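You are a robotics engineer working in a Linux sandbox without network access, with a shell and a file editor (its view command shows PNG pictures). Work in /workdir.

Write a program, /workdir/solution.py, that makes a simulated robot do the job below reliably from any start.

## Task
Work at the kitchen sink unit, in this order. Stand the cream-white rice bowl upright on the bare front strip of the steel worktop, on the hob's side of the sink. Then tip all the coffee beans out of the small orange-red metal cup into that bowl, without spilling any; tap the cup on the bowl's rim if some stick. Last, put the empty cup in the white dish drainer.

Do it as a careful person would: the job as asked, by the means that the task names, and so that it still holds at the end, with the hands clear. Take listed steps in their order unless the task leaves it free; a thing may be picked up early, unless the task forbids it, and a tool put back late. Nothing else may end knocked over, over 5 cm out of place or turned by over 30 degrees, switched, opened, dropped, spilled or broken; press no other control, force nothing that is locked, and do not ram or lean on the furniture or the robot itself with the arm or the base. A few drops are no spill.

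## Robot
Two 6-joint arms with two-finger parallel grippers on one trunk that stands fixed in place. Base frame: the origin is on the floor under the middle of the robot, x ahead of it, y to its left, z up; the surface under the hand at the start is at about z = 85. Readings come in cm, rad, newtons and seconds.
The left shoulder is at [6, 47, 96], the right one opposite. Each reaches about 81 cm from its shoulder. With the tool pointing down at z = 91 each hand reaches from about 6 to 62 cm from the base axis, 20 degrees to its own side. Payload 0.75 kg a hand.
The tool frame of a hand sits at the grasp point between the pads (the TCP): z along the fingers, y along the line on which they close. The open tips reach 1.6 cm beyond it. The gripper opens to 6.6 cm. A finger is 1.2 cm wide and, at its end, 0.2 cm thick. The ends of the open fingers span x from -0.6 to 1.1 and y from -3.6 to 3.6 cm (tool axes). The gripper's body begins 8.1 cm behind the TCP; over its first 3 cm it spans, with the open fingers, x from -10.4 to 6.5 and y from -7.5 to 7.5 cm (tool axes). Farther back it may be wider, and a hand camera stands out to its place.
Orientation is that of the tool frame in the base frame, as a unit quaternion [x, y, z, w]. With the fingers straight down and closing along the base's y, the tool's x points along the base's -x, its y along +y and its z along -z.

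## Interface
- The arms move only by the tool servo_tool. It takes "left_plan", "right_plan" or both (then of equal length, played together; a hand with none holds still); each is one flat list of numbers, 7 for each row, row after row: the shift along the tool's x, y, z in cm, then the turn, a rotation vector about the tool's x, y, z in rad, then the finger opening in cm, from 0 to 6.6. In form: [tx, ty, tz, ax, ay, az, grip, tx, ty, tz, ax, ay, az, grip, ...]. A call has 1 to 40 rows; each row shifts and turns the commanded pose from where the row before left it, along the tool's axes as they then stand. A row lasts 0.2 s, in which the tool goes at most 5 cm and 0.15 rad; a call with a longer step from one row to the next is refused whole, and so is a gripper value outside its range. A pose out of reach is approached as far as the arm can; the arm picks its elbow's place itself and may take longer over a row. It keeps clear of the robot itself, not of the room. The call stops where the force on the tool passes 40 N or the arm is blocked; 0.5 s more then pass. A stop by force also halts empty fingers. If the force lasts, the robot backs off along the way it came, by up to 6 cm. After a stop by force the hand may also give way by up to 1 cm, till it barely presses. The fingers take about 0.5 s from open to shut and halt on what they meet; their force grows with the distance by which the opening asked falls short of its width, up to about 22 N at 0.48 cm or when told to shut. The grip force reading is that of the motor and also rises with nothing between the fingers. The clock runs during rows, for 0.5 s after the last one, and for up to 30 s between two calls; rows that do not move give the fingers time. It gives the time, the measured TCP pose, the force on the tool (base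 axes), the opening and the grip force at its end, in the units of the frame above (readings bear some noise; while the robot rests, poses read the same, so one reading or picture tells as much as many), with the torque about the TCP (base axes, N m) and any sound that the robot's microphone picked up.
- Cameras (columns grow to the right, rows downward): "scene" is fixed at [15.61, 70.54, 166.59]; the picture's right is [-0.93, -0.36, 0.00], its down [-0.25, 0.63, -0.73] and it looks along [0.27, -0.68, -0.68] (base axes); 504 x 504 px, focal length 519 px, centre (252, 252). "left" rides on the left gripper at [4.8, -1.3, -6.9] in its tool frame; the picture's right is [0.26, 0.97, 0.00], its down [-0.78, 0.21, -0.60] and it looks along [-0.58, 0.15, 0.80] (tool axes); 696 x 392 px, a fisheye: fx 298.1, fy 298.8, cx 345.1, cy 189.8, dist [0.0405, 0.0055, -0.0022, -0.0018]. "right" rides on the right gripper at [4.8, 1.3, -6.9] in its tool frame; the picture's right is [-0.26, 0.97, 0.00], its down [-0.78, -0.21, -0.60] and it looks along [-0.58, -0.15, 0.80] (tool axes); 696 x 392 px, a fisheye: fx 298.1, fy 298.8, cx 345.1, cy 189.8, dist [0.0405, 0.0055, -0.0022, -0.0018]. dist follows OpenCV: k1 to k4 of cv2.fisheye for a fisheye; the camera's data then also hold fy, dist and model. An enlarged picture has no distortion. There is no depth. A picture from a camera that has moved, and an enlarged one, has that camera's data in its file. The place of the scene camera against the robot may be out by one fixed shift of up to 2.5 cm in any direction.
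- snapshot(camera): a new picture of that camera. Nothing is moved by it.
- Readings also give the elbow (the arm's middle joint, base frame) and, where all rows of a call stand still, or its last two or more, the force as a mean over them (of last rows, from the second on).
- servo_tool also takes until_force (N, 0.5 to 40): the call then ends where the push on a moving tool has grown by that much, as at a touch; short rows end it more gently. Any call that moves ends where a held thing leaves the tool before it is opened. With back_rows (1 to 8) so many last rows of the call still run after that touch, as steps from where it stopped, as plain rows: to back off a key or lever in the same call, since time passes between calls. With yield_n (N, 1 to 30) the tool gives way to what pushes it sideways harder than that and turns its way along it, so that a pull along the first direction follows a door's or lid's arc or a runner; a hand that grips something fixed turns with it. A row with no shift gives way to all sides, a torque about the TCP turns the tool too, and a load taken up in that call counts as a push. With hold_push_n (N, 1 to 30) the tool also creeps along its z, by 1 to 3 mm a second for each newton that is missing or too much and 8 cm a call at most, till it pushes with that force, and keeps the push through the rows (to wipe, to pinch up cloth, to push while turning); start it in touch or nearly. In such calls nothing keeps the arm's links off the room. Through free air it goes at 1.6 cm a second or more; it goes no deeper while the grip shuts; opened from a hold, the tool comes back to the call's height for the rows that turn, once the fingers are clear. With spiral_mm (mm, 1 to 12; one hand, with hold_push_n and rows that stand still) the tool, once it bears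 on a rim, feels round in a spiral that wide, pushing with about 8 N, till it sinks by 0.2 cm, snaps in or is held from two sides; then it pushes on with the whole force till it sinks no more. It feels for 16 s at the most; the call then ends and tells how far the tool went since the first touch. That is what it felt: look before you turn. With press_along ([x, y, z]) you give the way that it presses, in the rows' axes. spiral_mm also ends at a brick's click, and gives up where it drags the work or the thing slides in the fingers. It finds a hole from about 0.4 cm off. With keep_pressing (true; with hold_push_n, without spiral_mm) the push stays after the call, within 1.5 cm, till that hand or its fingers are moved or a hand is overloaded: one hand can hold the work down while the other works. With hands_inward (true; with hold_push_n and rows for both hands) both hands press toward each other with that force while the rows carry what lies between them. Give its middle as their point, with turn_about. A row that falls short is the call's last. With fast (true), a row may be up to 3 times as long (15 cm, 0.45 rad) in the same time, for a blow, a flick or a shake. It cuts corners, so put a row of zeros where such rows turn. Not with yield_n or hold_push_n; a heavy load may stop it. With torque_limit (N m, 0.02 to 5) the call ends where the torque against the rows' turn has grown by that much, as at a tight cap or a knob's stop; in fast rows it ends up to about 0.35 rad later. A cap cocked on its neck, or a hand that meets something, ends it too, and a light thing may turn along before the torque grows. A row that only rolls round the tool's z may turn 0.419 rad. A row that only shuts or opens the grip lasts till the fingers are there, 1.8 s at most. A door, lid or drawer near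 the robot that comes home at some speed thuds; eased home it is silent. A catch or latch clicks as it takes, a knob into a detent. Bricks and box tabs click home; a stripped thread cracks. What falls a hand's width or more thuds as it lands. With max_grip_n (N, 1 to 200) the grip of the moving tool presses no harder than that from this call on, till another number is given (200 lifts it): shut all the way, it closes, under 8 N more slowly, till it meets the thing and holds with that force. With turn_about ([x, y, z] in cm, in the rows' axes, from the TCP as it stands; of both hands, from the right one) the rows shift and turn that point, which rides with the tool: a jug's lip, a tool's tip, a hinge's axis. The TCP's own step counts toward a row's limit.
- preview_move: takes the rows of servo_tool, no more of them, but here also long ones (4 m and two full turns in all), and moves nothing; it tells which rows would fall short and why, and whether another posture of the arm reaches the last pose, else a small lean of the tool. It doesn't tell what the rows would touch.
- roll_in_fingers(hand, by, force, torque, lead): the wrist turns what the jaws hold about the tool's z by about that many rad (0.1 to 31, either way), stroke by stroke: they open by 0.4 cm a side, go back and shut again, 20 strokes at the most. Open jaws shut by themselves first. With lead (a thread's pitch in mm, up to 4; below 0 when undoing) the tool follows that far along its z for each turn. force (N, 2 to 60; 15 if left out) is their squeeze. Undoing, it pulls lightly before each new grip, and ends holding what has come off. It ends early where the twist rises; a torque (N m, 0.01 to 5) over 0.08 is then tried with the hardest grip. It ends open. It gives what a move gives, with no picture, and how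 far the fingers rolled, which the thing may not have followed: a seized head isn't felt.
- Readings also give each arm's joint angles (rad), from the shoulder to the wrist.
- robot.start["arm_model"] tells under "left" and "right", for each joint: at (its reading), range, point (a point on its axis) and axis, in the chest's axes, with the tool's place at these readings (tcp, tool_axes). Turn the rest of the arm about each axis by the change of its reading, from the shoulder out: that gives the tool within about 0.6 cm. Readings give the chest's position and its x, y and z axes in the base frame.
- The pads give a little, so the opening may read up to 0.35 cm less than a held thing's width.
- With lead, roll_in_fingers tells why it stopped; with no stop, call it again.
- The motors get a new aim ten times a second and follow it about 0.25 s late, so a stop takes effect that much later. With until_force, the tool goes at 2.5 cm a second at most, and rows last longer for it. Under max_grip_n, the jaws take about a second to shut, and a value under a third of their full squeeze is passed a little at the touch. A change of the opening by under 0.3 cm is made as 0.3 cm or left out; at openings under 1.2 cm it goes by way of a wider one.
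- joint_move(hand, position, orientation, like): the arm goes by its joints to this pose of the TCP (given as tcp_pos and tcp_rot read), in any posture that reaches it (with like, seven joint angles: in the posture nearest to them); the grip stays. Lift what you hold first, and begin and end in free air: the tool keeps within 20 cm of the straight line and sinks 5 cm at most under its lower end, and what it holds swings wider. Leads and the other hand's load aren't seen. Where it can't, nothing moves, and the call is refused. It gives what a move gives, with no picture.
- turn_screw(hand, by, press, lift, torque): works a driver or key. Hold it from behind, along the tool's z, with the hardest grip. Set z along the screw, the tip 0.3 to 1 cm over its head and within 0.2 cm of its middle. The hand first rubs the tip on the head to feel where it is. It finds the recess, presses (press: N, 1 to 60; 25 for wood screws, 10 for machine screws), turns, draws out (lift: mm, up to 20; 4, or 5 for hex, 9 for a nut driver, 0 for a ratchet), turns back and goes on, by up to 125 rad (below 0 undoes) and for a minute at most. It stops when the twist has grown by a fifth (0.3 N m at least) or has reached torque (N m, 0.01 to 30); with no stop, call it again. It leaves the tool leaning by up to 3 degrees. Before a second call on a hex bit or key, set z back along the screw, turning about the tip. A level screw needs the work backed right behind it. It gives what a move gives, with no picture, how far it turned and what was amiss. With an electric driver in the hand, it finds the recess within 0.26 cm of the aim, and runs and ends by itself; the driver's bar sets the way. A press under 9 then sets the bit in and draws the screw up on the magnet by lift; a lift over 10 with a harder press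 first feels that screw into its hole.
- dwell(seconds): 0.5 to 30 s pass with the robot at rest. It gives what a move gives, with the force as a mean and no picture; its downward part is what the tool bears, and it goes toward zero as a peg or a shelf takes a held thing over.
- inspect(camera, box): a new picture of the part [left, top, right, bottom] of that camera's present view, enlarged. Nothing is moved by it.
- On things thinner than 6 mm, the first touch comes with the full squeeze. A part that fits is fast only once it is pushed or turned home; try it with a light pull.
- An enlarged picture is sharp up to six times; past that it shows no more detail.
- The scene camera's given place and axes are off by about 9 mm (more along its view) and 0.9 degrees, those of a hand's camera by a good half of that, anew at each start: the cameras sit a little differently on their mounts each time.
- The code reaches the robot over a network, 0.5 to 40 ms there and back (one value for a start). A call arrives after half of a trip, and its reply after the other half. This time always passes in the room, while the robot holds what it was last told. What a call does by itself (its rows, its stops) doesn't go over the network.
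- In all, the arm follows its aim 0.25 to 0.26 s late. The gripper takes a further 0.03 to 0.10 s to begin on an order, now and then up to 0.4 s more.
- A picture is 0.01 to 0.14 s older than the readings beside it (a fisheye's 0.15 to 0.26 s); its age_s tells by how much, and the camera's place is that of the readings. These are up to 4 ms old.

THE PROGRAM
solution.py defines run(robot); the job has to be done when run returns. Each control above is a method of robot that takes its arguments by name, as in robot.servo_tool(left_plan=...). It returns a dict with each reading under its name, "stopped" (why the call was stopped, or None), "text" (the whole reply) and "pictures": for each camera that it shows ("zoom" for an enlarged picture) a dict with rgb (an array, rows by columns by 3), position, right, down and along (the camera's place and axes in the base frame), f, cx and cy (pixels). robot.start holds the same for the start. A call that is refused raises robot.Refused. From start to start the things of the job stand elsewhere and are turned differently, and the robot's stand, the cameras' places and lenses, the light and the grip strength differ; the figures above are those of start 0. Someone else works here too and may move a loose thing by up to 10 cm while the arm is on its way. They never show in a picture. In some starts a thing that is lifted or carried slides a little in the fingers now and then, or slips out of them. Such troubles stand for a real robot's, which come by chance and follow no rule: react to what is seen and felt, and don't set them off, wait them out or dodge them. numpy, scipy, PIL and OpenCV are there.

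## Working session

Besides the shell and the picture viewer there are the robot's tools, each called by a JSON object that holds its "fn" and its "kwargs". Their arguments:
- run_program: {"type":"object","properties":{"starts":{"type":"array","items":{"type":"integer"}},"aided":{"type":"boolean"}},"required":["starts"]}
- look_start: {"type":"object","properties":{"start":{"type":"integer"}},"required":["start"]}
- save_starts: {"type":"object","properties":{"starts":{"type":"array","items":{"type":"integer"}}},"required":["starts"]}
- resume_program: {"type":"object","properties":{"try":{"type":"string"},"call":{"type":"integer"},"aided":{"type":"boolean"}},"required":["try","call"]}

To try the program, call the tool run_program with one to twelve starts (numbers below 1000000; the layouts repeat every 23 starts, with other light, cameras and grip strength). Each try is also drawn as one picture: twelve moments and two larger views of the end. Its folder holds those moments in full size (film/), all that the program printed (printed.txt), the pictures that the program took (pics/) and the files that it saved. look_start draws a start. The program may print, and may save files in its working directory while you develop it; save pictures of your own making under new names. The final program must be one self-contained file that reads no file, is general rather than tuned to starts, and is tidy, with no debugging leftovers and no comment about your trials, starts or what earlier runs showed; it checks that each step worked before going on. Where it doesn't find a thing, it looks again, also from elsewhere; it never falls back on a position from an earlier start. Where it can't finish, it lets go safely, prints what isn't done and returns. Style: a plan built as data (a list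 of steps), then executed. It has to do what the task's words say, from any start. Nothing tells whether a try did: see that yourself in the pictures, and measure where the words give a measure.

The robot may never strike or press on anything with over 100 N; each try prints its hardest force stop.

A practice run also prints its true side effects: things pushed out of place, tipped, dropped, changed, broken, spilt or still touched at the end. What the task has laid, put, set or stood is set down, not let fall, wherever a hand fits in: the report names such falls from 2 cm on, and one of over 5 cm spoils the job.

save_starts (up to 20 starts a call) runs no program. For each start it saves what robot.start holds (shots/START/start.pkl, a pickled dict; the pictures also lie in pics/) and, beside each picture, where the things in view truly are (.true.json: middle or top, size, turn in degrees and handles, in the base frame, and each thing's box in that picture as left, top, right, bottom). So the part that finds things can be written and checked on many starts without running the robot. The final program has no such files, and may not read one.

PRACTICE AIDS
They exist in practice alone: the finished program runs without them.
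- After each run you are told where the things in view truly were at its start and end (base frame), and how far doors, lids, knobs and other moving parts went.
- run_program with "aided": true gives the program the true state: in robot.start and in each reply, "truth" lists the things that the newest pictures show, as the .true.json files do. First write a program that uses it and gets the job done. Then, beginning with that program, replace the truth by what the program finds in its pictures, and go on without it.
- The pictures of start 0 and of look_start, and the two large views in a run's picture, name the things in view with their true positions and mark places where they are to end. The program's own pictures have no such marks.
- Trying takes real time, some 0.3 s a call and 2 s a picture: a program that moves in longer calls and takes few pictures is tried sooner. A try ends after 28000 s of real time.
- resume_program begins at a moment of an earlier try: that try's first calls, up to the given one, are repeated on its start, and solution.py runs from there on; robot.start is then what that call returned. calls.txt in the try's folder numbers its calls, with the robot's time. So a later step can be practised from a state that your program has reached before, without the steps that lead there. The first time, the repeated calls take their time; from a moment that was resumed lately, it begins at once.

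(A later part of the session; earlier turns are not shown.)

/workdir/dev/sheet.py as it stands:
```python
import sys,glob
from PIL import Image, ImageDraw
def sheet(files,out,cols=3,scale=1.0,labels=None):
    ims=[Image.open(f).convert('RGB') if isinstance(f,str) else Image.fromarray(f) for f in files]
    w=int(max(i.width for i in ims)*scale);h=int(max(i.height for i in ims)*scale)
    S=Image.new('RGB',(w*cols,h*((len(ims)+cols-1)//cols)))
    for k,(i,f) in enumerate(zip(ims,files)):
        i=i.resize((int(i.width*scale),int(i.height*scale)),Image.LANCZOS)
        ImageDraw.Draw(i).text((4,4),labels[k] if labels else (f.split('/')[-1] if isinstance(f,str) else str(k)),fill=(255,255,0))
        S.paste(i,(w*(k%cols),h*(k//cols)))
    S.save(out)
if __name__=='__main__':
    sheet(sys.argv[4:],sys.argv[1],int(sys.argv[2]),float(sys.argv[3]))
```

View /workdir/pics/a.png

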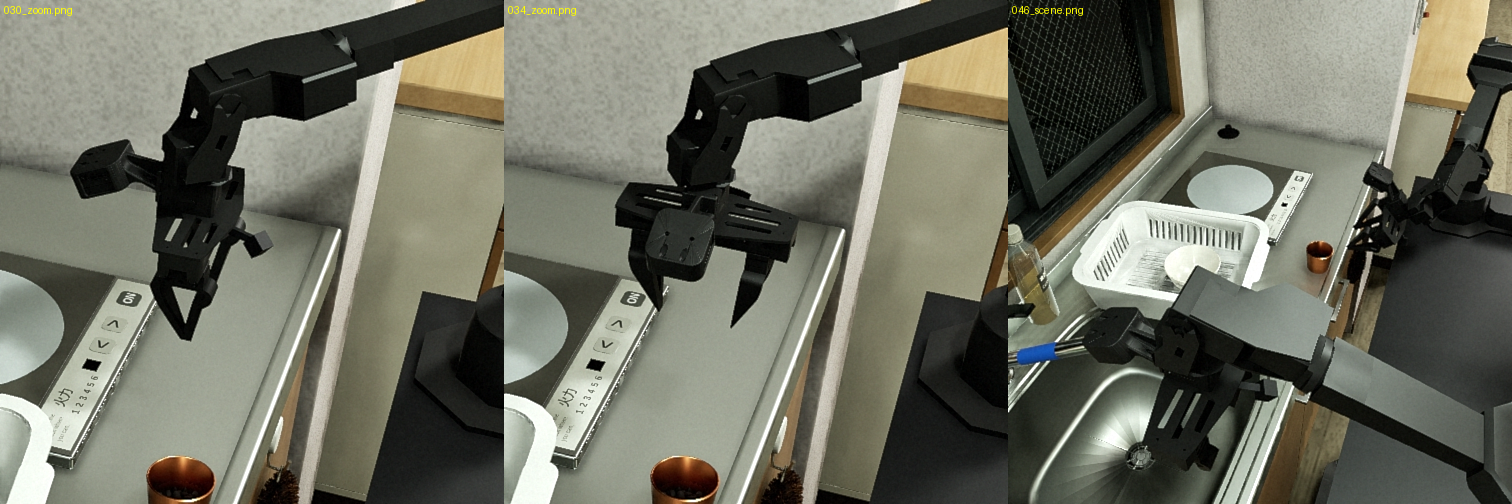

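```bash
cd /workdir; python3 - <<'E'
import pickle
L=pickle.load(open('runs/004_start0/log.pkl','rb'))
for tag,d,r in L[:1]+L[6:7]:
    print(tag,d['truth'],{k:v for k,v in d['pictures']['right'].items() if k!='rgb'})
E
which gcc g++ ; python3 -c "import numba" ; python3 -c "import matplotlib; print(matplotlib.__version__)"; python3 -c "import mujoco"; pip list 2>/dev/null | head -40
```

```text
g66 [{'name': 'rice bowl', 'centre': [56.0, 2.9, 89.0], 'size': [11.6, 11.6, 5.9], 'yaw': 0.0, 'tilt': 1, 'foot_top_z': [85.9, 92.1]}, {'name': 'steel worktop', 'top': [37.0, -28.0, 85.0], 'size': [11.6, 72.0], 'yaw': 0.0}, {'name': 'coffee bean cup', 'centre': [33.0, -12.7, 87.5], 'size': [6.0, 5.7, 5.0], 'yaw': -54.0, 'tilt': 0, 'foot_top_z': [85.0, 90.0]}, {'name': 'dish drainer', 'centre': [59.7, 2.7, 90.1], 'size': [37.4, 25.0, 8.9], 'yaw': 8.0, 'tilt': 1, 'foot_top_z': [85.4, 94.9]}, {'name': 'induction hob lower button', 'centre': [46.7, -33.2, 86.6], 'handles': [[46.7, -33.2, 86.7]], 'moves': 'slides', 'axis': [0.0, 0.0, -1.0], 'now': -0.0, 'shut_open': [0.0, 0.2]}, {'name': 'induction hob higher button', 'centre': [46.7, -37.2, 86.6], 'handles': [[46.7, -37.2, 86.7]], 'moves': 'slides', 'axis': [0.0, 0.0, -1.0], 'now': -0.0, 'shut_open': [0.0, 0.2]}, {'name': 'induction hob power button', 'centre': [46.7, -42.2, 86.6], 'handles': [[46.7, -42.2, 86.7]], 'moves': 'slides', 'axis': [0.0, 0.0, -1.0], 'now': -0.0, 'shut_open': [0.0, 0.2]}, {'name': 'kitchen tap spout', 'centre': [63.8, 34.3, 97.7], 'handles': [[59.8, 33.8, 100.0]], 'moves': 'turns', 'axis': [0.0, 0.0, 1.0], 'pivot': [79.2, 36.5, 85.0], 'now': 0.0, 'shut_open': [-35.0, 35.0]}, {'name': 'drip tub', 'centre': [59.7, 2.7, 89.6], 'size': [33.5, 26.5, 8.6], 'yaw': 8.0, 'tilt': 1, 'foot_top_z': [85.0, 94.2]}] {'position':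 array([ 31.27, -23.57, 117.15]), 'right': array([ 0.258 ,  0.9661, -0.0015]), 'down': array([ 0.7766, -0.2065,  0.5952]), 'along': array([ 0.5747, -0.1548, -0.8036]), 'f': 298.1, 'cx': 345.1, 'cy': 189.8, 'fy': 298.8, 'dist': array([ 0.0405,  0.0055, -0.0022, -0.0018]), 'model': 'fisheye', 'age_s': 0.189}
bowl [{'name': 'rice bowl', 'centre': [56.0, 2.9, 89.0], 'size': [11.6, 11.6, 5.9], 'yaw': 0.0, 'tilt': 1, 'foot_top_z': [85.9, 92.1]}, {'name': 'steel worktop', 'top': [37.0, -28.0, 85.0], 'size': [11.6, 72.0], 'yaw': 0.0}, {'name': 'coffee bean cup', 'centre': [33.0, -12.7, 87.5], 'size': [6.0, 5.7, 5.0], 'yaw': -54.0, 'tilt': 0, 'foot_top_z': [85.0, 90.0]}, {'name': 'dish drainer', 'centre': [59.7, 2.7, 90.1], 'size': [37.4, 25.0, 8.9], 'yaw': 8.0, 'tilt': 1, 'foot_top_z': [85.4, 94.9]}, {'name': 'drip tub', 'centre': [59.7, 2.7, 89.6], 'size': [33.5, 26.5, 8.6], 'yaw': 8.0, 'tilt': 1, 'foot_top_z': [85.0, 94.2]}, {'name': 'induction hob lower button', 'centre': [46.7, -33.2, 86.6], 'handles': [[46.7, -33.2, 86.7]], 'moves': 'slides', 'axis': [0.0, 0.0, -1.0], 'now': -0.0, 'shut_open': [0.0, 0.2]}, {'name': 'induction hob higher button', 'centre': [46.7, -37.2, 86.6], 'handles': [[46.7, -37.2, 86.7]], 'moves': 'slides', 'axis': [0.0, 0.0, -1.0], 'now': -0.0, 'shut_open': [0.0, 0.2]}, {'name': 'induction hob power button', 'centre': [46.7, -42.2, 86.6], 'handles': [[46.7, -42.2, 86.7]], 'moves': 'slides', 'axis': [0.0, 0.0, -1.0], 'now': -0.0, 'shut_open': [0.0, 0.2]}, {'name': 'kitchen tap spout', 'centre': [63.8, 34.3, 97.7], 'handles': [[59.8, 33.8, 100.0]], 'moves': 'turns', 'axis': [0.0, 0.0, 1.0], 'pivot': [79.2, 36.5, 85.0], 'now': 0.0, 'shut_open': [-35.0, 35.0]}] {'position': array([ 39.2 , -12.22, 112.84]), 'right': array([-0.5192,  0.85  ,  0.0897]), 'down':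 array([0.5178, 0.2292, 0.8242]), 'along': array([ 0.68  ,  0.4744, -0.5591]), 'f': 298.1, 'cx': 345.1, 'cy': 189.8, 'fy': 298.8, 'dist': array([ 0.0405,  0.0055, -0.0022, -0.0018]), 'model': 'fisheye', 'age_s': 0.177}which: no gcc in (/usr/local/sbin:/usr/local/bin:/usr/sbin:/usr/bin:/sbin:/bin)
which: no g++ in (/usr/local/sbin:/usr/local/bin:/usr/sbin:/usr/bin:/sbin:/bin)
Traceback (most recent call last):
  File "<string>", line 1, in <module>
    import numba
ModuleNotFoundError: No module named 'numba'
Traceback (most recent call last):
  File "<string>", line 1, in <module>
    import matplotlib; print(matplotlib.__version__)
    ^^^^^^^^^^^^^^^^^
ModuleNotFoundError: No module named 'matplotlib'
```

```bash
cd /workdir; cat > dev/cam.py <<'E'
import numpy as np, cv2, pickle, json
from scipy.spatial.transform import Rotation as Ro
np.set_printoptions(precision=2,suppress=True,linewidth=200)
def camR(c): 
    M=np.array([c['right'],c['down'],c['along']],float).T
    u,_,v=np.linalg.svd(M);return u@v
def proj_c(c,X):
    X=np.atleast_2d(X)
    if c.get('model')=='fisheye':
        r=np.hypot(X[:,0],X[:,1]);th=np.arctan2(r,X[:,2]);k=c['dist'];t2=th*th
        d=th*(1+t2*(k[0]+t2*(k[1]+t2*(k[2]+t2*k[3]))))/np.maximum(r,1e-9)
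        return np.c_[c['cx']+c['f']*d*X[:,0],c['cy']+c['fy']*d*X[:,1]]
    return np.c_[c['cx']+c['f']*X[:,0]/X[:,2],c['cy']+c['f']*X[:,1]/X[:,2]]
def proj(c,P,R=None,p=None):
    R=camR(c) if R is None else R;p=np.array(c['position']) if p is None else p
    return proj_c(c,(np.atleast_2d(P)-p)@R)
def ray_c(c,uv):
    uv=np.atleast_2d(uv).astype(float)
    x=(uv[:,0]-c['cx'])/c['f'];y=(uv[:,1]-c['cy'])/c.get('fy',c['f'])
    if c.get('model')=='fisheye':
        d=np.hypot(x,y);th=d.copy();k=c['dist']
        for _ in range(12):
            t2=th*th;th=d/(1+t2*(k[0]+t2*(k[1]+t2*(k[2]+t2*k[3]))))
        s=np.sin(th)/np.maximum(d,1e-9);return np.c_[x*s,y*s,np.cos(th)]
    v=np.c_[x,y,np.ones_like(x)];return v/np.linalg.norm(v,axis=1,keepdims=True)
def circle(c,r,n=60):
    a=np.linspace(0,2*np.pi,n,endpoint=False);return np.array(c)+r*np.c_[np.cos(a),np.sin(a),0*a]
def dots(im,uv,col=(255,0,0),r=1):
    for u,v in uv:
        if abs(u)<1e4 and abs(v)<1e4: cv2.circle(im,(int(round(u)),int(round(v))),r,col,-1)
E
cat > dev/t1.py <<'E'
from cam import *
from sheet import sheet
L=pickle.load(open('../runs/004_start0/log.pkl','rb'))
ims=[]
for tag,d,r in L:
    c=list(d['pictures'].values())[0];im=c['rgb'].copy()
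    if tag in('g45','g25','s'):continue
    dots(im,proj(c,circle([56,2.9,91.95],5.8)));dots(im,proj(c,circle([33,-12.7,90],2.9)),(0,255,0))
    dots(im,proj(c,[[46.7,-33.2,86.7],[46.7,-37.2,86.7],[46.7,-42.2,86.7]]),(0,0,255),3)
    R=Ro.from_quat(r['right_tcp_rot']).as_matrix();g=r['right_finger_gap']/2
    dots(im,proj(c,r['right_tcp_pos']+np.array([[x,y*g,1.6] for x in(-.6,.6) for y in (-1,1)])@R.T),(255,255,0),2)
    ims.append(im)
sheet(ims,'../pics/a.png',3,0.85)
E
cd dev; python3 t1.py
```

```text
(no output)
```

View /workdir/pics/a.png

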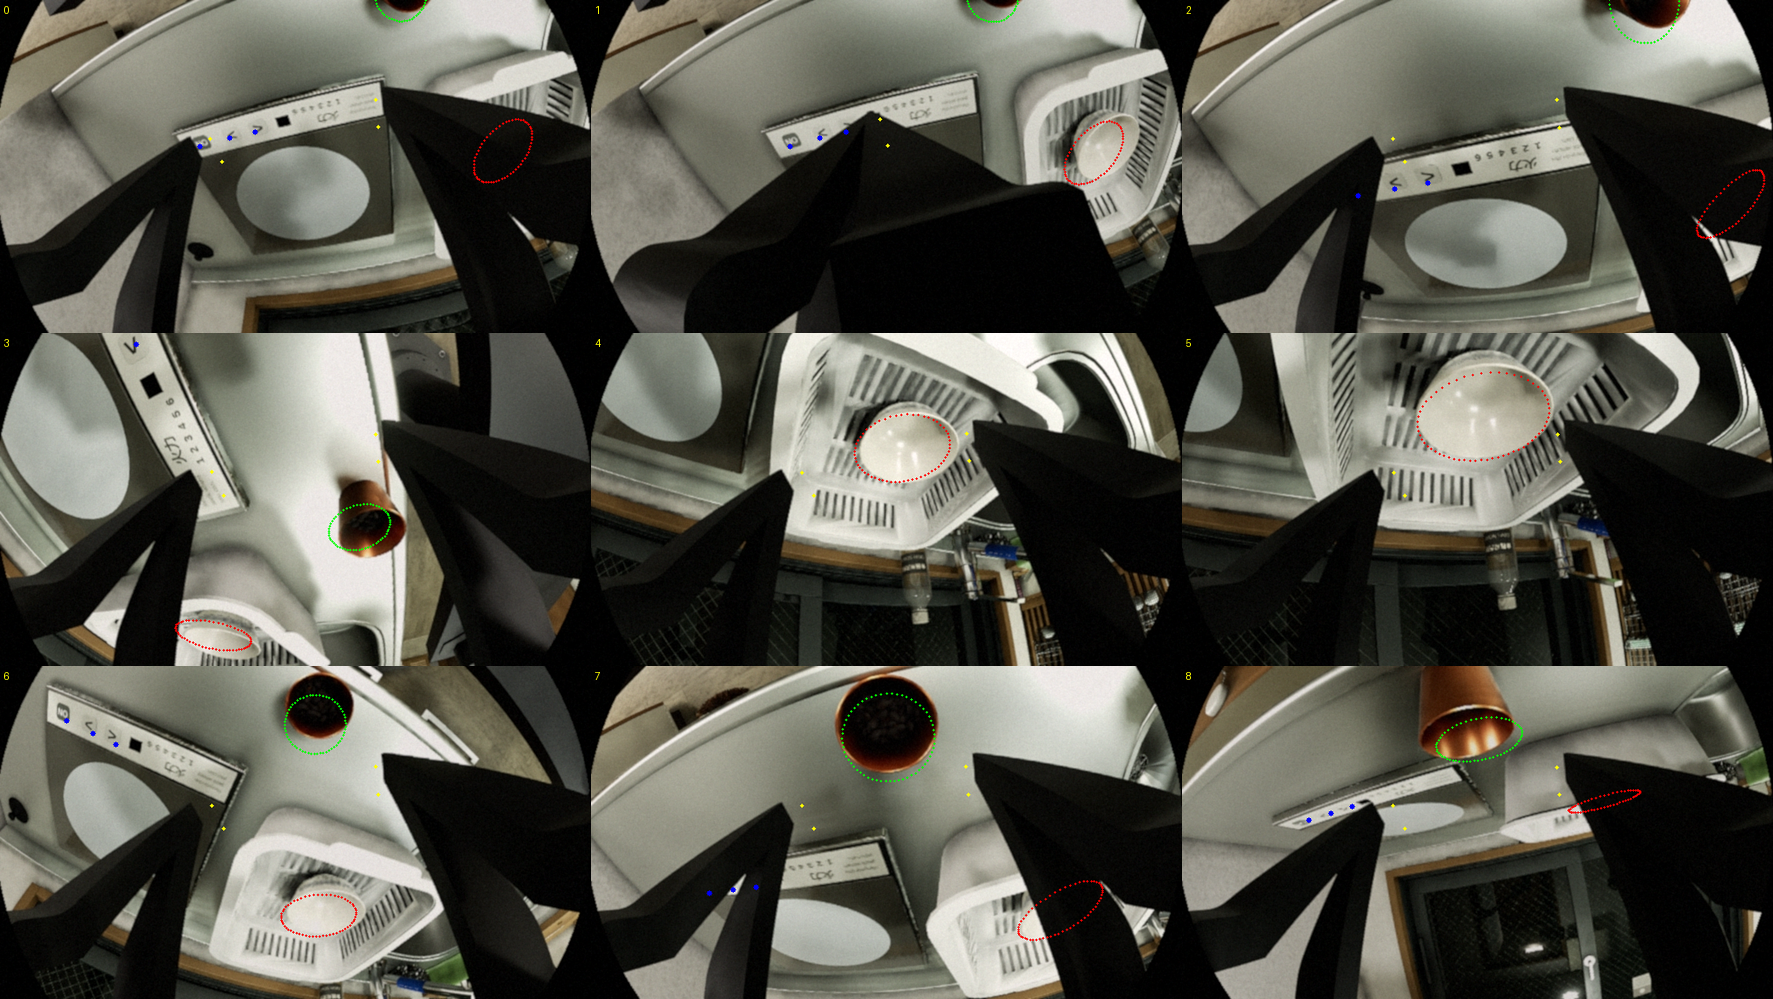

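```bash
cd /workdir/dev; cat > t2.py <<'E'
from cam import *
from sheet import sheet
def things(s):
    th={}
    for c in ('left','right','scene'):
        for t in json.load(open(f'../shots/{s}/pics/000_{c}.true.json'))['things']: th[t['name']]=t
    return th
def rect(c,z,x0,x1,y0,y1,k,R=None,p=None,off=(0,0)):
    xs=np.arange(x1,x0,-1/k);ys=np.arange(y1,y0,-1/k)
    X,Y=np.meshgrid(xs,ys,indexing='ij')
    uv=proj(c,np.c_[X.ravel()+off[0],Y.ravel()+off[1],np.full(X.size,z)],R,p).reshape(X.shape+(2,)).astype('f4')
    im=cv2.remap(c['rgb'],uv[...,0],uv[...,1],cv2.INTER_CUBIC)
    for x in range(int(np.ceil(x0/5))*5,int(x1),5):
        cv2.putText(im,str(x),(0,int((x1-x)*k)),0,.4,(255,255,0))
        for y in range(int(np.ceil(y0/5))*5,int(y1),5):
            cv2.circle(im,(int((y1-y)*k),int((x1-x)*k)),1,(255,0,0),-1)
    for y in range(int(np.ceil(y0/5))*5,int(y1),5):cv2.putText(im,str(y),(int((y1-y)*k)-8,12),0,.4,(255,255,0))
    return im
if __name__=='__main__':
  ims=[]
  for s,z in ((8,94.6),(7,94.6),(8,86.6),(15,85)):
    d=pickle.load(open(f'../shots/{s}/start.pkl','rb'));c=d['pictures']['scene'];th=things(s)
    off=np.array(th['steel worktop']['top'][:2])-[37,-28]
    # shift the camera so that the known boxes agree
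    from scipy.optimize import least_squares
    P=[];U=[]
    for n in th:
        if 'box' in th[n] and ('button' in n or n in('coffee bean cup','rice bowl')):
            b=th[n]['box'];P.append(th[n]['centre']);U.append([(b[0]+b[2])/2,(b[1]+b[3])/2])
    P=np.array(P);U=np.array(U);R0=camR(c)
    r=least_squares(lambda x:np.r_[(proj(c,P,Ro.from_rotvec(x[3:]).as_matrix()@R0,c['position']+x[:3])-U).ravel(),x[:3]/2,x[3:]/.015],np.zeros(6));x=r.x
    print(s,x[:3],np.degrees(x[3:]),r.fun[:-6])
    R=Ro.from_rotvec(x[3:]).as_matrix()@R0;p=c['position']+x[:3]
    ims.append(rect(c,z,35,83,-20,25,14,R,p,off) if z>90 else rect(c,z,23,83,-70,5,9,R,p,off))
  sheet(ims,'../pics/a.png',2,1)
E
python3 t2.py
```

```text
8 [ 0.27 -0.38 -1.95] [-0.56  0.38  0.19] [ 0.6   0.73 -1.23 -0.36 -0.1  -0.3   0.22 -0.4   0.56  0.31]
7 [ 0.26  1.9  -1.45] [-0.95  0.69  0.65] [ 0.78  1.71 -1.34 -0.65 -0.19 -0.72  0.24 -0.29  0.58 -0.11]
8 [ 0.27 -0.38 -1.95] [-0.56  0.38  0.19] [ 0.6   0.73 -1.23 -0.36 -0.1  -0.3   0.22 -0.4   0.56  0.31]
15 [-1.03  0.36 -2.27] [-0.65  1.05  0.71] [ 0.75  0.9  -1.05 -0.38 -0.13 -0.43  0.4  -0.52  0.04  0.35]
```

View /workdir/pics/a.png

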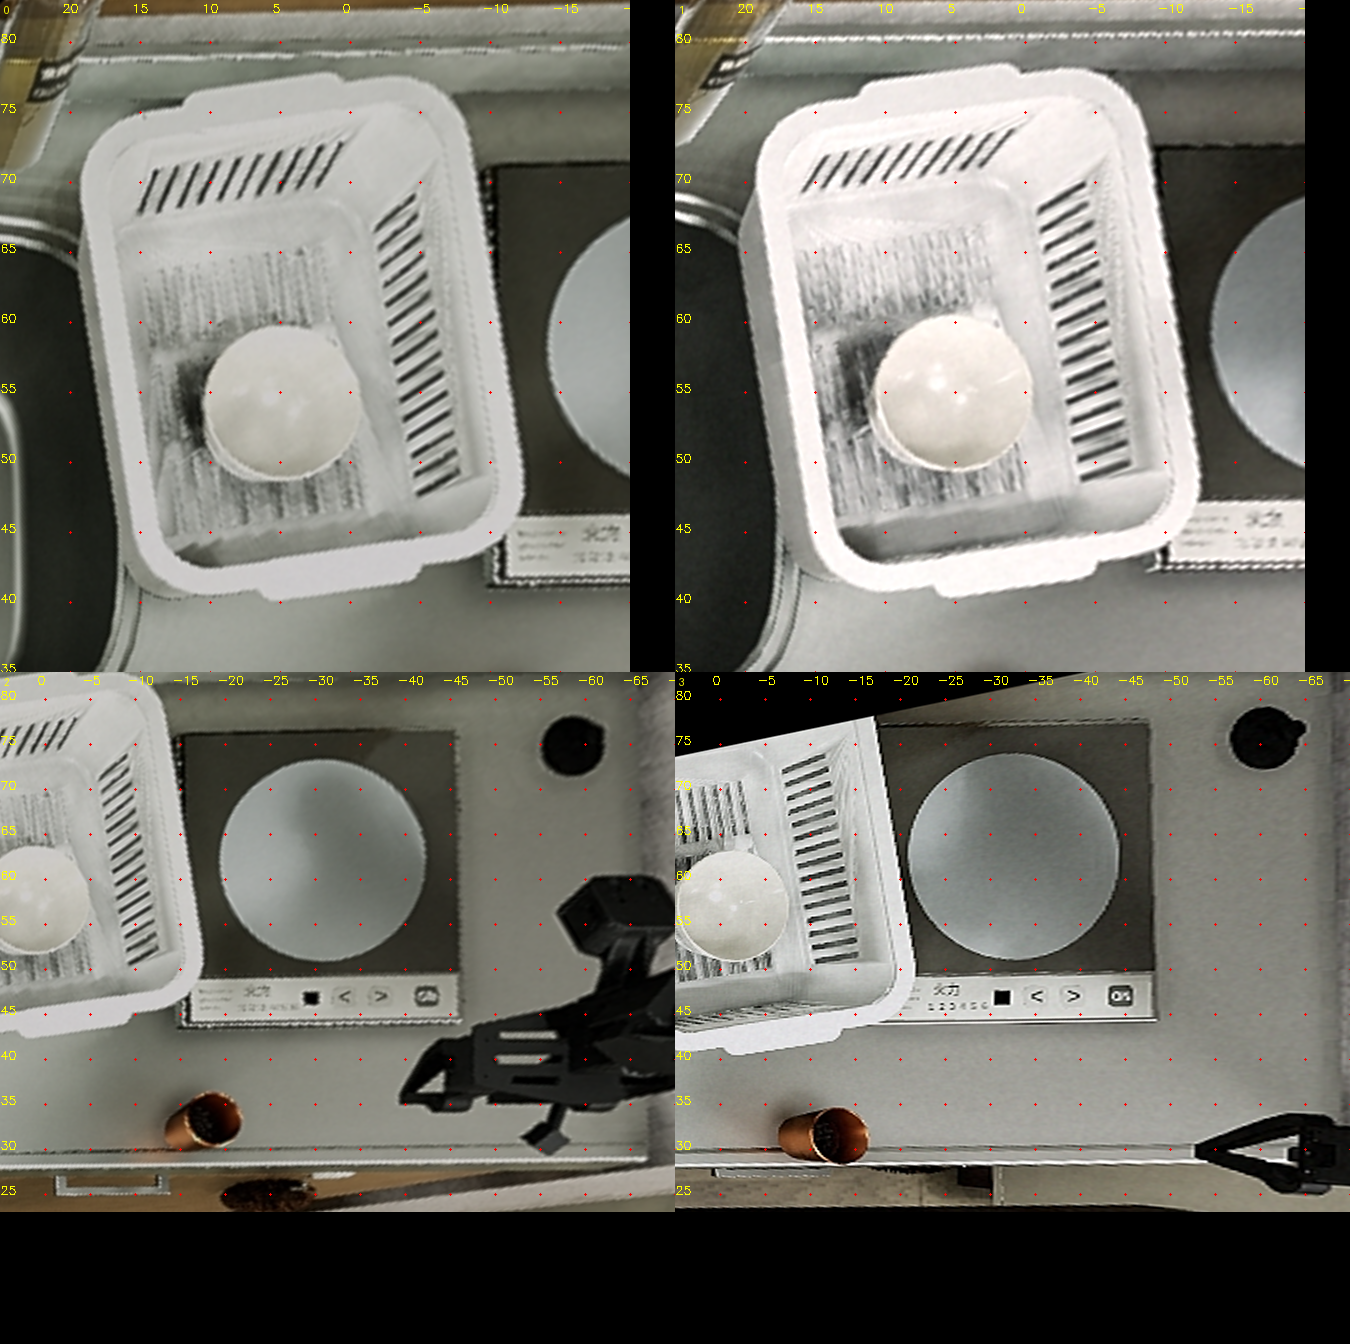

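```bash
cd /workdir/dev; cat > kin.py <<'E'
import numpy as np
from scipy.spatial.transform import Rotation as Ro
np.set_printoptions(precision=2,suppress=True,linewidth=200)
def rz(a):
    c,s=np.cos(a),np.sin(a);return np.array([[c,-s,0],[s,c,0],[0,0,1.]])
def ry(a):
    c,s=np.cos(a),np.sin(a);return np.array([[c,0,s],[0,1.,0],[-s,0,c]])
D=np.pi/180
def tool(yaw,lean=0.,roll=0.): return rz(yaw*D)@ry(np.pi-lean*D)@rz(roll*D)
SH={'right':np.array([6,-47,96.]),'left':np.array([6,47,96.])}
L1,L2,L3=30.59,30.,19.98
def ik(side,p,R):
    w=p-L3*R[:,2]-SH[side];az=np.arctan2(w[1],w[0]);r=np.hypot(w[0],w[1]);d=np.linalg.norm(w)
    if d>L1+L2-.01: return d,None
    fore=np.arctan2(r,w[2])+np.arccos((L2*L2+d*d-L1*L1)/(2*L2*d))
    M=(rz(az)@ry(fore)).T@R
    return d,np.array([az,fore,np.arctan2(M[1,2],M[0,2]),np.arccos(M[2,2]),np.arctan2(M[2,1],-M[2,0])])/D
def box(x,y,z,s=1.2):
    g=[np.linspace(a,b,max(2,int((b-a)/s)+2)) for a,b in (x,y,z)]
    return np.stack(np.meshgrid(*g),-1).reshape(-1,3)
def hand(side,gap):
    P=[]
    for z in np.linspace(1.6,-8,9):
        t=(1.6-z)/9.6
        for x in(-1,0,1):
            for y in (-1,1):
                P+=[[x*(.6+2.0*t),y*(gap/2+.2+2.2*t),z]]
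    sy=1.3 if side=='right' else -1.3
    return np.vstack([P,box((-2.6,2.6),(-7.5,7.5),(-12,-8.1)),box((-10.4,-5),(-2.3,2.3),(-13.5,-9.5)),box((4.2,6.5),(sy-1,sy+1),(-9,-6.7)),box((-3.2,3.2),(-3.2,3.2),(-23,-12))])
def rrect(P,hx,hy,r):
    q=np.abs(P[:,:2])-[hx-r,hy-r];return np.linalg.norm(np.maximum(q,0),axis=1)+np.minimum(q.max(1),0)-r
def drainer_clear(P,c,yaw):
    Q=(P-[c[0],c[1],0])@rz(yaw*D)
    inner=-rrect(Q,15.2,12.1,3.5)-np.clip(94.6-Q[:,2],0,9)*.2
    outer=rrect(Q,18.7,14,5)
    h=np.maximum(np.maximum(inner,outer),0);v=np.maximum(Q[:,2]-94.8,0)
    d=np.hypot(h,v);return np.where(d>0,d,np.maximum(np.maximum(inner,outer),Q[:,2]-94.8)).min()
E
cat > t3.py <<'E'
from kin import *
for side,b in (('right',(56,2.9)),('right',(51,2.9)),('right',(51,-7.1)),('left',(51,17.9))):
    dc=(b[0]+3.7,b[1]-.2);out=[]
    H=hand(side,3.)
    for a in range(0,360,10):
        n=np.array([np.cos(a*D),np.sin(a*D),0]);t=np.cross([0,0,1],n)
        for rho in (10,15,20,25,30):
            for lam in (-30,-20,-10,0,10,20,30):
                for f in (1,-1):
                    h=np.cos(rho*D)*np.array([0,0,1])+np.sin(rho*D)*n;y=f*np.cross(t,h);h=np.cos(lam*D)*h+np.sin(lam*D)*t
                    R=np.c_[np.cross(y,-h),y,-h];p=np.array([b[0],b[1],91])+5.35*n
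                    d,q=ik(side,p,R)
                    if q is None:continue
                    cl=drainer_clear(p+H@R.T,dc,8)
                    out.append((min(cl,2)+min(59.5-d,2)*.7-abs(lam)*.02,a,rho,lam,f,round(d,1),round(cl,1),q))
    out.sort(key=lambda o:-o[0]);print(side,b)
    for o in out[:6]:print('  ',*[np.round(x,1) for x in o])
print('cup into drainer')
for side,dc in (('right',(59.7,2.7)),('right',(54.7,-7.3)),('left',(54.7,17.7))):
  H=hand(side,6.6)
  for phi in (20,30,40,45,50,55):
    out=[]
    for u in np.arange(-9,10,1.5):
        for v in np.arange(-6,7,1.5):
            p=np.r_[dc,89.]+rz(8*D)@[u,v,0]
            for yaw in range(-90,91,10):
                R=tool(yaw,phi);d,q=ik(side,p,R)
                if q is None or d>59:continue
                out.append((drainer_clear(p+H@R.T,dc,8),u,v,yaw,d,q))
    out.sort(key=lambda o:-o[0]);print(side,dc,phi,*[np.round(x,1) for x in out[0]])
E
python3 t3.py
```

```text
right (56, 2.9)
   1.1 220 25 0 1 58.4 0.4 [ 46.1  92.6  -2.9  62.5 -83.1]
   1.1 220 25 0 -1 58.4 0.4 [46.1 92.6 -2.9 62.5 96.9]
   1.1 230 25 0 1 58.4 0.4 [ 43.7  92.6   3.   62.5 -97.1]
   1.1 230 25 0 -1 58.4 0.4 [43.7 92.6  3.  62.5 82.9]
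   0.9 210 30 0 1 57.3 -0.5 [ 49.   96.8 -11.4  55.1 -66.8]
   0.9 210 30 0 -1 57.3 -0.5 [ 49.   96.8 -11.4  55.1 113.2]
right (51, 2.9)
   2.7 230 15 0 1 58.5 2.1 [ 47.6  91.2   0.7  73.8 -92.5]
   2.7 230 15 0 -1 58.5 2.1 [47.6 91.2  0.7 73.8 87.5]
   2.7 220 15 0 1 58.6 2.1 [ 49.4  90.9  -2.5  74.3 -80.2]
   2.7 220 15 0 -1 58.6 2.1 [49.4 90.9 -2.5 74.3 99.8]
   2.6 220 20 0 1 56.8 1.2 [ 49.7  96.4  -3.7  63.9 -79.2]
   2.6 220 20 0 -1 56.8 1.2 [ 49.7  96.4  -3.7  63.9 100.8]
right (51, -7.1)
   3.4 170 10 0 1 57.0 2.1 [ 48.8  95.1  -8.7  79.8 -30.1]
   3.4 170 10 0 -1 57.0 2.1 [ 48.8  95.1  -8.7  79.8 149.9]
   3.4 180 10 0 1 55.8 2.1 [ 47.8  97.9  -7.6  75.5 -40.7]
   3.4 180 10 0 -1 55.8 2.1 [ 47.8  97.9  -7.6  75.5 139.3]
   3.4 190 10 0 1 54.8 2.2 [ 46.6  99.9  -6.2  72.1 -51.9]
   3.4 190 10 0 -1 54.8 2.2 [ 46.6  99.9  -6.2  72.1 128.1]
left (51, 17.9)
   3.4 50 10 0 1 57.3 2.9 [-23.8  94.3  -9.6  88.5  16.7]
   3.4 50 10 0 -1 57.3 2.9 [ -23.8   94.3   -9.6   88.5 -163.3]
   3.4 60 10 0 1 55.8 2.8 [-23.5  97.9 -10.   83.4   7.8]
   3.4 60 10 0 -1 55.8 2.8 [ -23.5   97.9  -10.    83.4 -172.2]
   3.4 60 15 0 1 55.9 2.1 [-21.7  98.  -14.9  84.4  10.1]
   3.4 60 15 0 -1 55.9 2.1 [ -21.7   98.   -14.9   84.4 -169.9]
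cup into drainer
right (59.7, 2.7) 20 -0.5 -7.5 -4.5 50 58.9 [42.5 92.3  2.8 67.8 -8.1]
right (59.7, 2.7) 30 -0.1 -6.0 -3.0 50 57.5 [42.5 98.1  4.7 52.2 -9.4]
right (59.7, 2.7) 40 1.1 -3.0 0.0 40 58.5 [45.1 97.  -4.8 43.2  7.4]
right (59.7, 2.7) 45 1.5 -1.5 0.0 30 58.7 [ 46.7  97.4 -18.3  40.3  26.1]
right (59.7, 2.7) 50 1.1 0.0 0.0 30 58.6 [ 46.1  99.  -22.3  34.1  29.2]
right (59.7, 2.7) 55 1.6 0.0 3.0 50 58.8 [ 43.2  99.7  12.8  26.1 -15.4]
right (54.7, -7.3) 20 5.5 0.0 1.5 70 59.0 [ 37.   91.9  11.3  71.5 -35. ]
right (54.7, -7.3) 30 5.3 0.0 3.0 80 57.9 [ 35.2  97.1  23.4  62.7 -51.9]
right (54.7, -7.3) 40 4.4 -1.5 4.5 90 56.6 [ 33.7 102.6  38.6  59.  -71.3]
right (54.7, -7.3) 45 4.2 -1.5 4.5 90 55.8 [ 32.6 105.9  46.   55.9 -78. ]
right (54.7, -7.3) 50 4.0 6.0 3.0 30 54.8 [ 41.2 109.5 -22.7  22.6  28.4]
right (54.7, -7.3) 55 3.7 7.5 1.5 20 54.8 [ 42.1 110.8 -49.1  24.   59.7]
left (54.7, 17.7) 20 5.9 -1.5 -3.0 -80 54.4 [-29.  103.9 -17.2  64.2  56.9]
left (54.7, 17.7) 30 5.2 1.5 -3.0 -60 52.3 [-27.2 109.3 -21.8  46.9  44.5]
left (54.7, 17.7) 40 4.7 0.0 -4.5 -80 52.3 [-24.1 111.6 -42.5  51.9  78. ]
left (54.7, 17.7) 45 4.4 3.0 -4.5 -80 54.0 [-21.3 109.7 -48.1  54.2  82.4]
left (54.7, 17.7) 50 4.0 4.5 3.0 30 52.0 [-40.2 114.7  56.6  59.7 -98.2]
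left (54.7, 17.7) 55 3.7 6.0 1.5 20 51.1 [-39.8 117.9  66.1  50.8 -99.6]
```

```bash
cd /workdir; cat > dev/base1.py <<'E'
import numpy as np, pickle, cv2
from scipy.spatial.transform import Rotation as Ro
np.set_printoptions(precision=2,suppress=True,linewidth=200)
D=np.pi/180;UP=np.array([0,0,1.])
def rz(a):
    c,s=np.cos(a),np.sin(a);return np.array([[c,-s,0],[s,c,0],[0,0,1.]])
def ry(a):
    c,s=np.cos(a),np.sin(a);return np.array([[c,0,s],[0,1.,0],[-s,0,c]])
def tool(yaw,lean=0.,roll=0.): return rz(yaw*D)@ry(np.pi-lean*D)@rz(roll*D)
LOG=[]
def truth(d,name):
    for t in d.get('truth',[]):
        if name in t['name']:return t
class Arm:
    def __init__(s,robot,h):
        s.r=robot;s.h=h;s.read(robot.start);s.sync();s.g=6.6 if robot.start[h+'_finger_gap']>6.3 else 0.
    def sync(s): s.cp=s.p.copy();s.cR=s.R.copy()
    def read(s,d):
        s.d=d;s.p=np.array(d[s.h+'_tcp_pos']);s.R=Ro.from_quat(d[s.h+'_tcp_rot']).as_matrix()
    def path(s,poses,g=None,step=3.,rs=.12,hold=0,tag='',**kw):
        g=s.g if g is None else g;rows=[]
        for p,R in poses:
            p=np.array(p,float);rv=Ro.from_matrix(s.cR.T@R).as_rotvec()
            n=max(1,int(np.ceil(max(np.linalg.norm(p-s.cp)/step,np.linalg.norm(rv)/rs))));Rk=s.cR
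            for i in range(n):
                rows.append([float(x) for x in list(Rk.T@(p-s.cp)/n)+list(rv/n)+[g]]);Rk=Rk@Ro.from_rotvec(rv/n).as_matrix()
            s.cp=p;s.cR=R
        rows+=[[0.]*6+[g]]*hold
        for i in range(0,len(rows),40):
            d=s.r.servo_tool(**{s.h+'_plan':sum(rows[i:i+40],[])},**kw);s.read(d)
            if d['stopped']:break
        s.g=g;h=s.h
        ex=[l for l in d['text'].split('\n') if not l.startswith(('left_','right_','chest','t:','right joints','left joints'))]
        b=truth(d,'bowl') or {};c=truth(d,'cup') or {}
        print(tag,'t',d['t'],'p',s.p,'err',s.p-s.cp,'rot %.1f'%np.degrees(Ro.from_matrix(s.R@s.cR.T).magnitude()),'F',d[h+'_wrist_force'],'gap',d[h+'_finger_gap'],d[h+'_grasp_force'],'q',np.degrees(d[h+'_joint angles'])[4:].round(),d['stopped'] or '',ex or '','| B',b.get('centre'),b.get('tilt'),'C',c.get('centre'),c.get('tilt'))
        if d['stopped']:s.sync()
        return d
    def go(s,p,R=None,**kw): return s.path([(p,s.cR if R is None else R)],**kw)
    def snap(s,tag,cam=None):
        d=s.r.snapshot(camera=cam or s.h);LOG.append((tag,d,s.d));return d
    def zoom(s,P,half=14):
        c=s.r.start['pictures'].get('scene') if 'pictures' in s.r.start and 'scene' in s.r.start['pictures'] else None
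        if c is None:
            if not hasattr(s,'sc'): s.sc=s.r.snapshot(camera='scene')['pictures']['scene']
            c=s.sc
        v=np.array(P)-c['position'];z=v@c['along'];u=c['cx']+c['f']*(v@c['right'])/z;w=c['cy']+c['f']*(v@c['down'])/z;k=c['f']*half/z
        u=np.clip(u,k,503-k);w=np.clip(w,k,503-k)
        d=s.r.inspect(camera='scene',box=[int(u-k),int(w-k),int(u+k),int(w+k)]);LOG.append(('zoom',d,s.d));return d
def dump():
    pickle.dump(LOG,open('log.pkl','wb'))
E
cat dev/base1.py - > solution.py <<'E'
def run(robot):
    a=Arm(robot,'right');l=Arm(robot,'left')
    b=np.array(truth(robot.start,'bowl')['centre']);top=np.array(truth(robot.start,'worktop')['top']);cup=np.array(truth(robot.start,'cup')['centre'])
    l.go([15,55,116],tool(30,0,0))
    yaw=45;n=-rz(yaw*D)[:,0]
    R=tool(yaw,23,-90);g=np.r_[b[:2],91.1]+5.35*n
    a.path([(a.p,tool(20,10,-45)),(g-R[:,2]*10,R)],g=4.,hold=4,tag='pre');a.snap('pre')
    a.go(g-R[:,2]*4,hold=4,tag='pre2');a.snap('pre2')
    a.go(g,step=1,hold=5,tag='at');a.snap('at');a.zoom(g)
    a.go(g,g=0,hold=4,tag='shut');a.snap('shut')
    a.go(g+[0,0,2],step=.5,hold=4,tag='lift');a.snap('lift');a.zoom(g)
    a.go(g+[-2,-2,12],step=1.5,hold=2,tag='lift2');a.snap('lift2')
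    t=np.array([top[0],min(top[1],cup[1]-19),90.2])+5.35*n
    a.go([t[0],t[1],103],step=2,hold=2,tag='over');a.snap('over');a.zoom(a.p)
    a.go(t+[0,0,2],step=1.5,hold=0,tag='low')
    a.go(t+[0,0,-1],step=.25,until_force=5,tag='touch');a.snap('touch');a.zoom(a.p)
    a.go(a.cp,g=3,hold=3,tag='open');a.snap('open')
    a.go(a.cp-R[:,2]*10,step=1.5,tag='away');a.snap('away');a.zoom(t)
    dump()
E
```

```text
(no output)
```

{"fn": "run_program", "kwargs": {"starts": [0], "aided": true}}

```text
start 0: the program ran to its end; ended at 31 s after 27 calls; force stops 0; side effects: none; picture: runs/005_start0/film.png
truly, at the start (base frame, cm): rice bowl middle [56.0, 2.9, 89.0], turned 0.0 degrees; steel worktop top [37.0, -28.0, 85.0], turned 0.0 degrees; coffee bean cup middle [33.0, -12.7, 87.5], turned -54.0 degrees; dish drainer middle [59.7, 2.7, 90.1], turned 8.0 degrees; induction hob lower button middle [46.7, -33.2, 86.6], slid to -0.0 (shut 0.0, open 0.2); induction hob higher button middle [46.7, -37.2, 86.6], slid to -0.0 (shut 0.0, open 0.2); kitchen tap spout middle [63.8, 34.3, 97.7], turned to 0.0 degrees (shut -35.0, open 35.0); induction hob power button middle [46.7, -42.2, 86.6], slid to -0.0 (shut 0.0, open 0.2)
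truly, at the end (base frame, cm): rice bowl middle [37.6, -31.4, 88.0], turned 4.0 degrees; steel worktop top [37.0, -28.0, 85.0], turned 0.0 degrees; coffee bean cup middle [33.0, -12.7, 87.5], turned -54.0 degrees; dish drainer middle [59.7, 2.7, 90.1], turned 8.0 degrees; induction hob higher button middle [46.7, -37.2, 86.6], slid to -0.0 (shut 0.0, open 0.2); induction hob power button middle [46.7, -42.2, 86.6], slid to -0.0 (shut 0.0, open 0.2); induction hob lower button middle [46.7, -33.2, 86.6], slid to -0.0 (shut 0.0, open 0.2); palm scrubbing brush middle [27.4, -41.1, 63.5], turned -90.0 degrees
truly, parts that move: induction hob lower button slides from 0 (shut) to 2 (open) mm: -0 at the start, -0 to -0 on the way, -0 at the end; induction hob higher button slides from 0 (shut) to 2 (open) mm: -0 at the start, -0 to -0 on the way, -0 at the end; kitchen tap spout turns from -35 (shut) to 35 (open) degrees: 0 at the start, 0 to 0 on the way, 0 at the end; induction hob power button slides from 0 (shut) to 2 (open) mm: -0 at the start, -0 to -0 on the way, -0 at the end; kitchen tap lever turns from 0 (shut) to 25 (open) degrees: -0 at the start, -0 to -0 on the way, -0 at the end
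 t 1.8 p [ 15.18  55.06 116.06] err [0.18 0.06 0.06] rot 0.6 F [5.8, 3.4, 6.9] gap 6.6 0.0 q [  0. 116. -12.]   | B [56.0, 2.9, 89.0] 1 C [33.0, -12.7, 87.5] 0
pre t 7.3 p [ 49.34  -3.66 100.48] err [-0.11 -0.01  0.17] rot 0.3 F [-17.2, -17.7, -6.2] gap 4.0 0.1 q [ -0.  74. -90.]   | B [56.0, 2.9, 89.0] 1 C [33.0, -12.7, 87.5] 0
pre2 t 9.2 p [51.04 -1.96 94.8 ] err [-0.07  0.03  0.02] rot 0.4 F [-18.1, -17.1, -2.1] gap 4.0 0.0 q [ -0.  70. -90.]   | B [56.0, 2.9, 89.0] 1 C [33.0, -12.7, 87.5] 0
at t 11.6 p [52.16 -0.81 91.25] err [-0.06  0.07  0.15] rot 0.3 F [-19.9, -19.1, -2.2] gap 4.0 0.0 q [ -0.  68. -90.]   | B [56.0, 2.9, 89.0] 1 C [33.0, -12.7, 87.5] 0
shut t 13.4 p [52.17 -0.82 91.13] err [-0.05  0.06  0.03] rot 0.5 F [-20.5, -20.2, -0.3] gap 0.53 22.0 q [ -0.  69. -90.]   | B [56.1, 3.1, 89.1] 3 C [33.0, -12.7, 87.5] 0
lift t 15.6 p [52.16 -0.86 92.88] err [-0.06  0.02 -0.22] rot 0.8 F [-21.1, -20.7, -5.3] gap 0.53 22.0 q [ -0.  73. -90.]   | B [56.1, 3.0, 90.8] 2 C [33.0, -12.7, 87.5] 0
lift2 t 18.0 p [ 50.29  -2.74 102.82] err [ 0.07  0.14 -0.28] rot 0.7 F [-7.5, -7.5, -2.3] gap 0.49 22.0 q [ -0.  91. -90.]   | B [54.4, 1.1, 100.6] 4 C [33.0, -12.7, 87.5] 0
over t 22.7 p [ 33.4  -35.56 102.68] err [ 0.18 -0.08 -0.32] rot 0.8 F [12.1, 5.8, 1.0] gap 0.49 21.8 q [  13.   62. -124.]   | B [37.4, -32.0, 100.2] 3 C [33.0, -12.7, 87.5] 0
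low t 24.9 p [ 33.13 -35.45  92.65] err [-0.09  0.03  0.45] rot 0.5 F [0.3, 0.1, 5.2] gap 0.49 21.7 q [  18.   40. -132.]   | B [37.0, -31.7, 90.3] 4 C [33.0, -12.7, 87.5] 0
touch t 27.8 p [ 33.4  -35.33  90.29] err [0.18 0.15 1.09] rot 0.9 F [2.6, 0.8, -4.7] gap 0.49 21.5 q [  21.   34. -135.] stopped in row 12 (right hand): the force on the tool changed by as much as was asked; the commanded pose now lies on the row's line, as far along as the tool got ["stopped in row 12 (right hand): the force on the tool changed by as much as was asked; the commanded pose now lies on the row's line, as far along as the tool got"] | B [37.3, -31.5, 88.2] 5 C [33.0, -12.7, 87.5] 0
open t 29.4 p [ 33.22 -35.37  90.24] err [-0.18 -0.04 -0.05] rot 0.7 F [1.4, 0.3, -2.9] gap 2.99 0.1 q [  21.   35. -135.]   | B [37.6, -31.4, 88.0] 0 C [33.0, -12.7, 87.5] 0
away t 31.4 p [ 30.38 -37.97  99.  ] err [-0.26  0.12 -0.5 ] rot 1.4 F [1.8, 1.7, -7.6] gap 2.99 0.0 q [  16.   58. -132.]   | B [37.6, -31.4, 88.0] 0 C [33.0, -12.7, 87.5] 0
```

```bash
cd /workdir; python3 dev/sheet.py pics/a.png 5 0.75 $(ls runs/005_start0/pics/*zoom.png); python3 dev/sheet.py pics/b.png 4 0.65 $(ls runs/005_start0/pics/*right.png | sed -n '2,5p;8,11p'); python3 -c "
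from PIL import Image
a=Image.open('pics/a.png');b=Image.open('pics/b.png');c=Image.new('RGB',(max(a.width,b.width),a.height+b.height));c.paste(a,(0,0));c.paste(b,(0,a.height));c.save('pics/a.png')"
```

```text
(no output)
```

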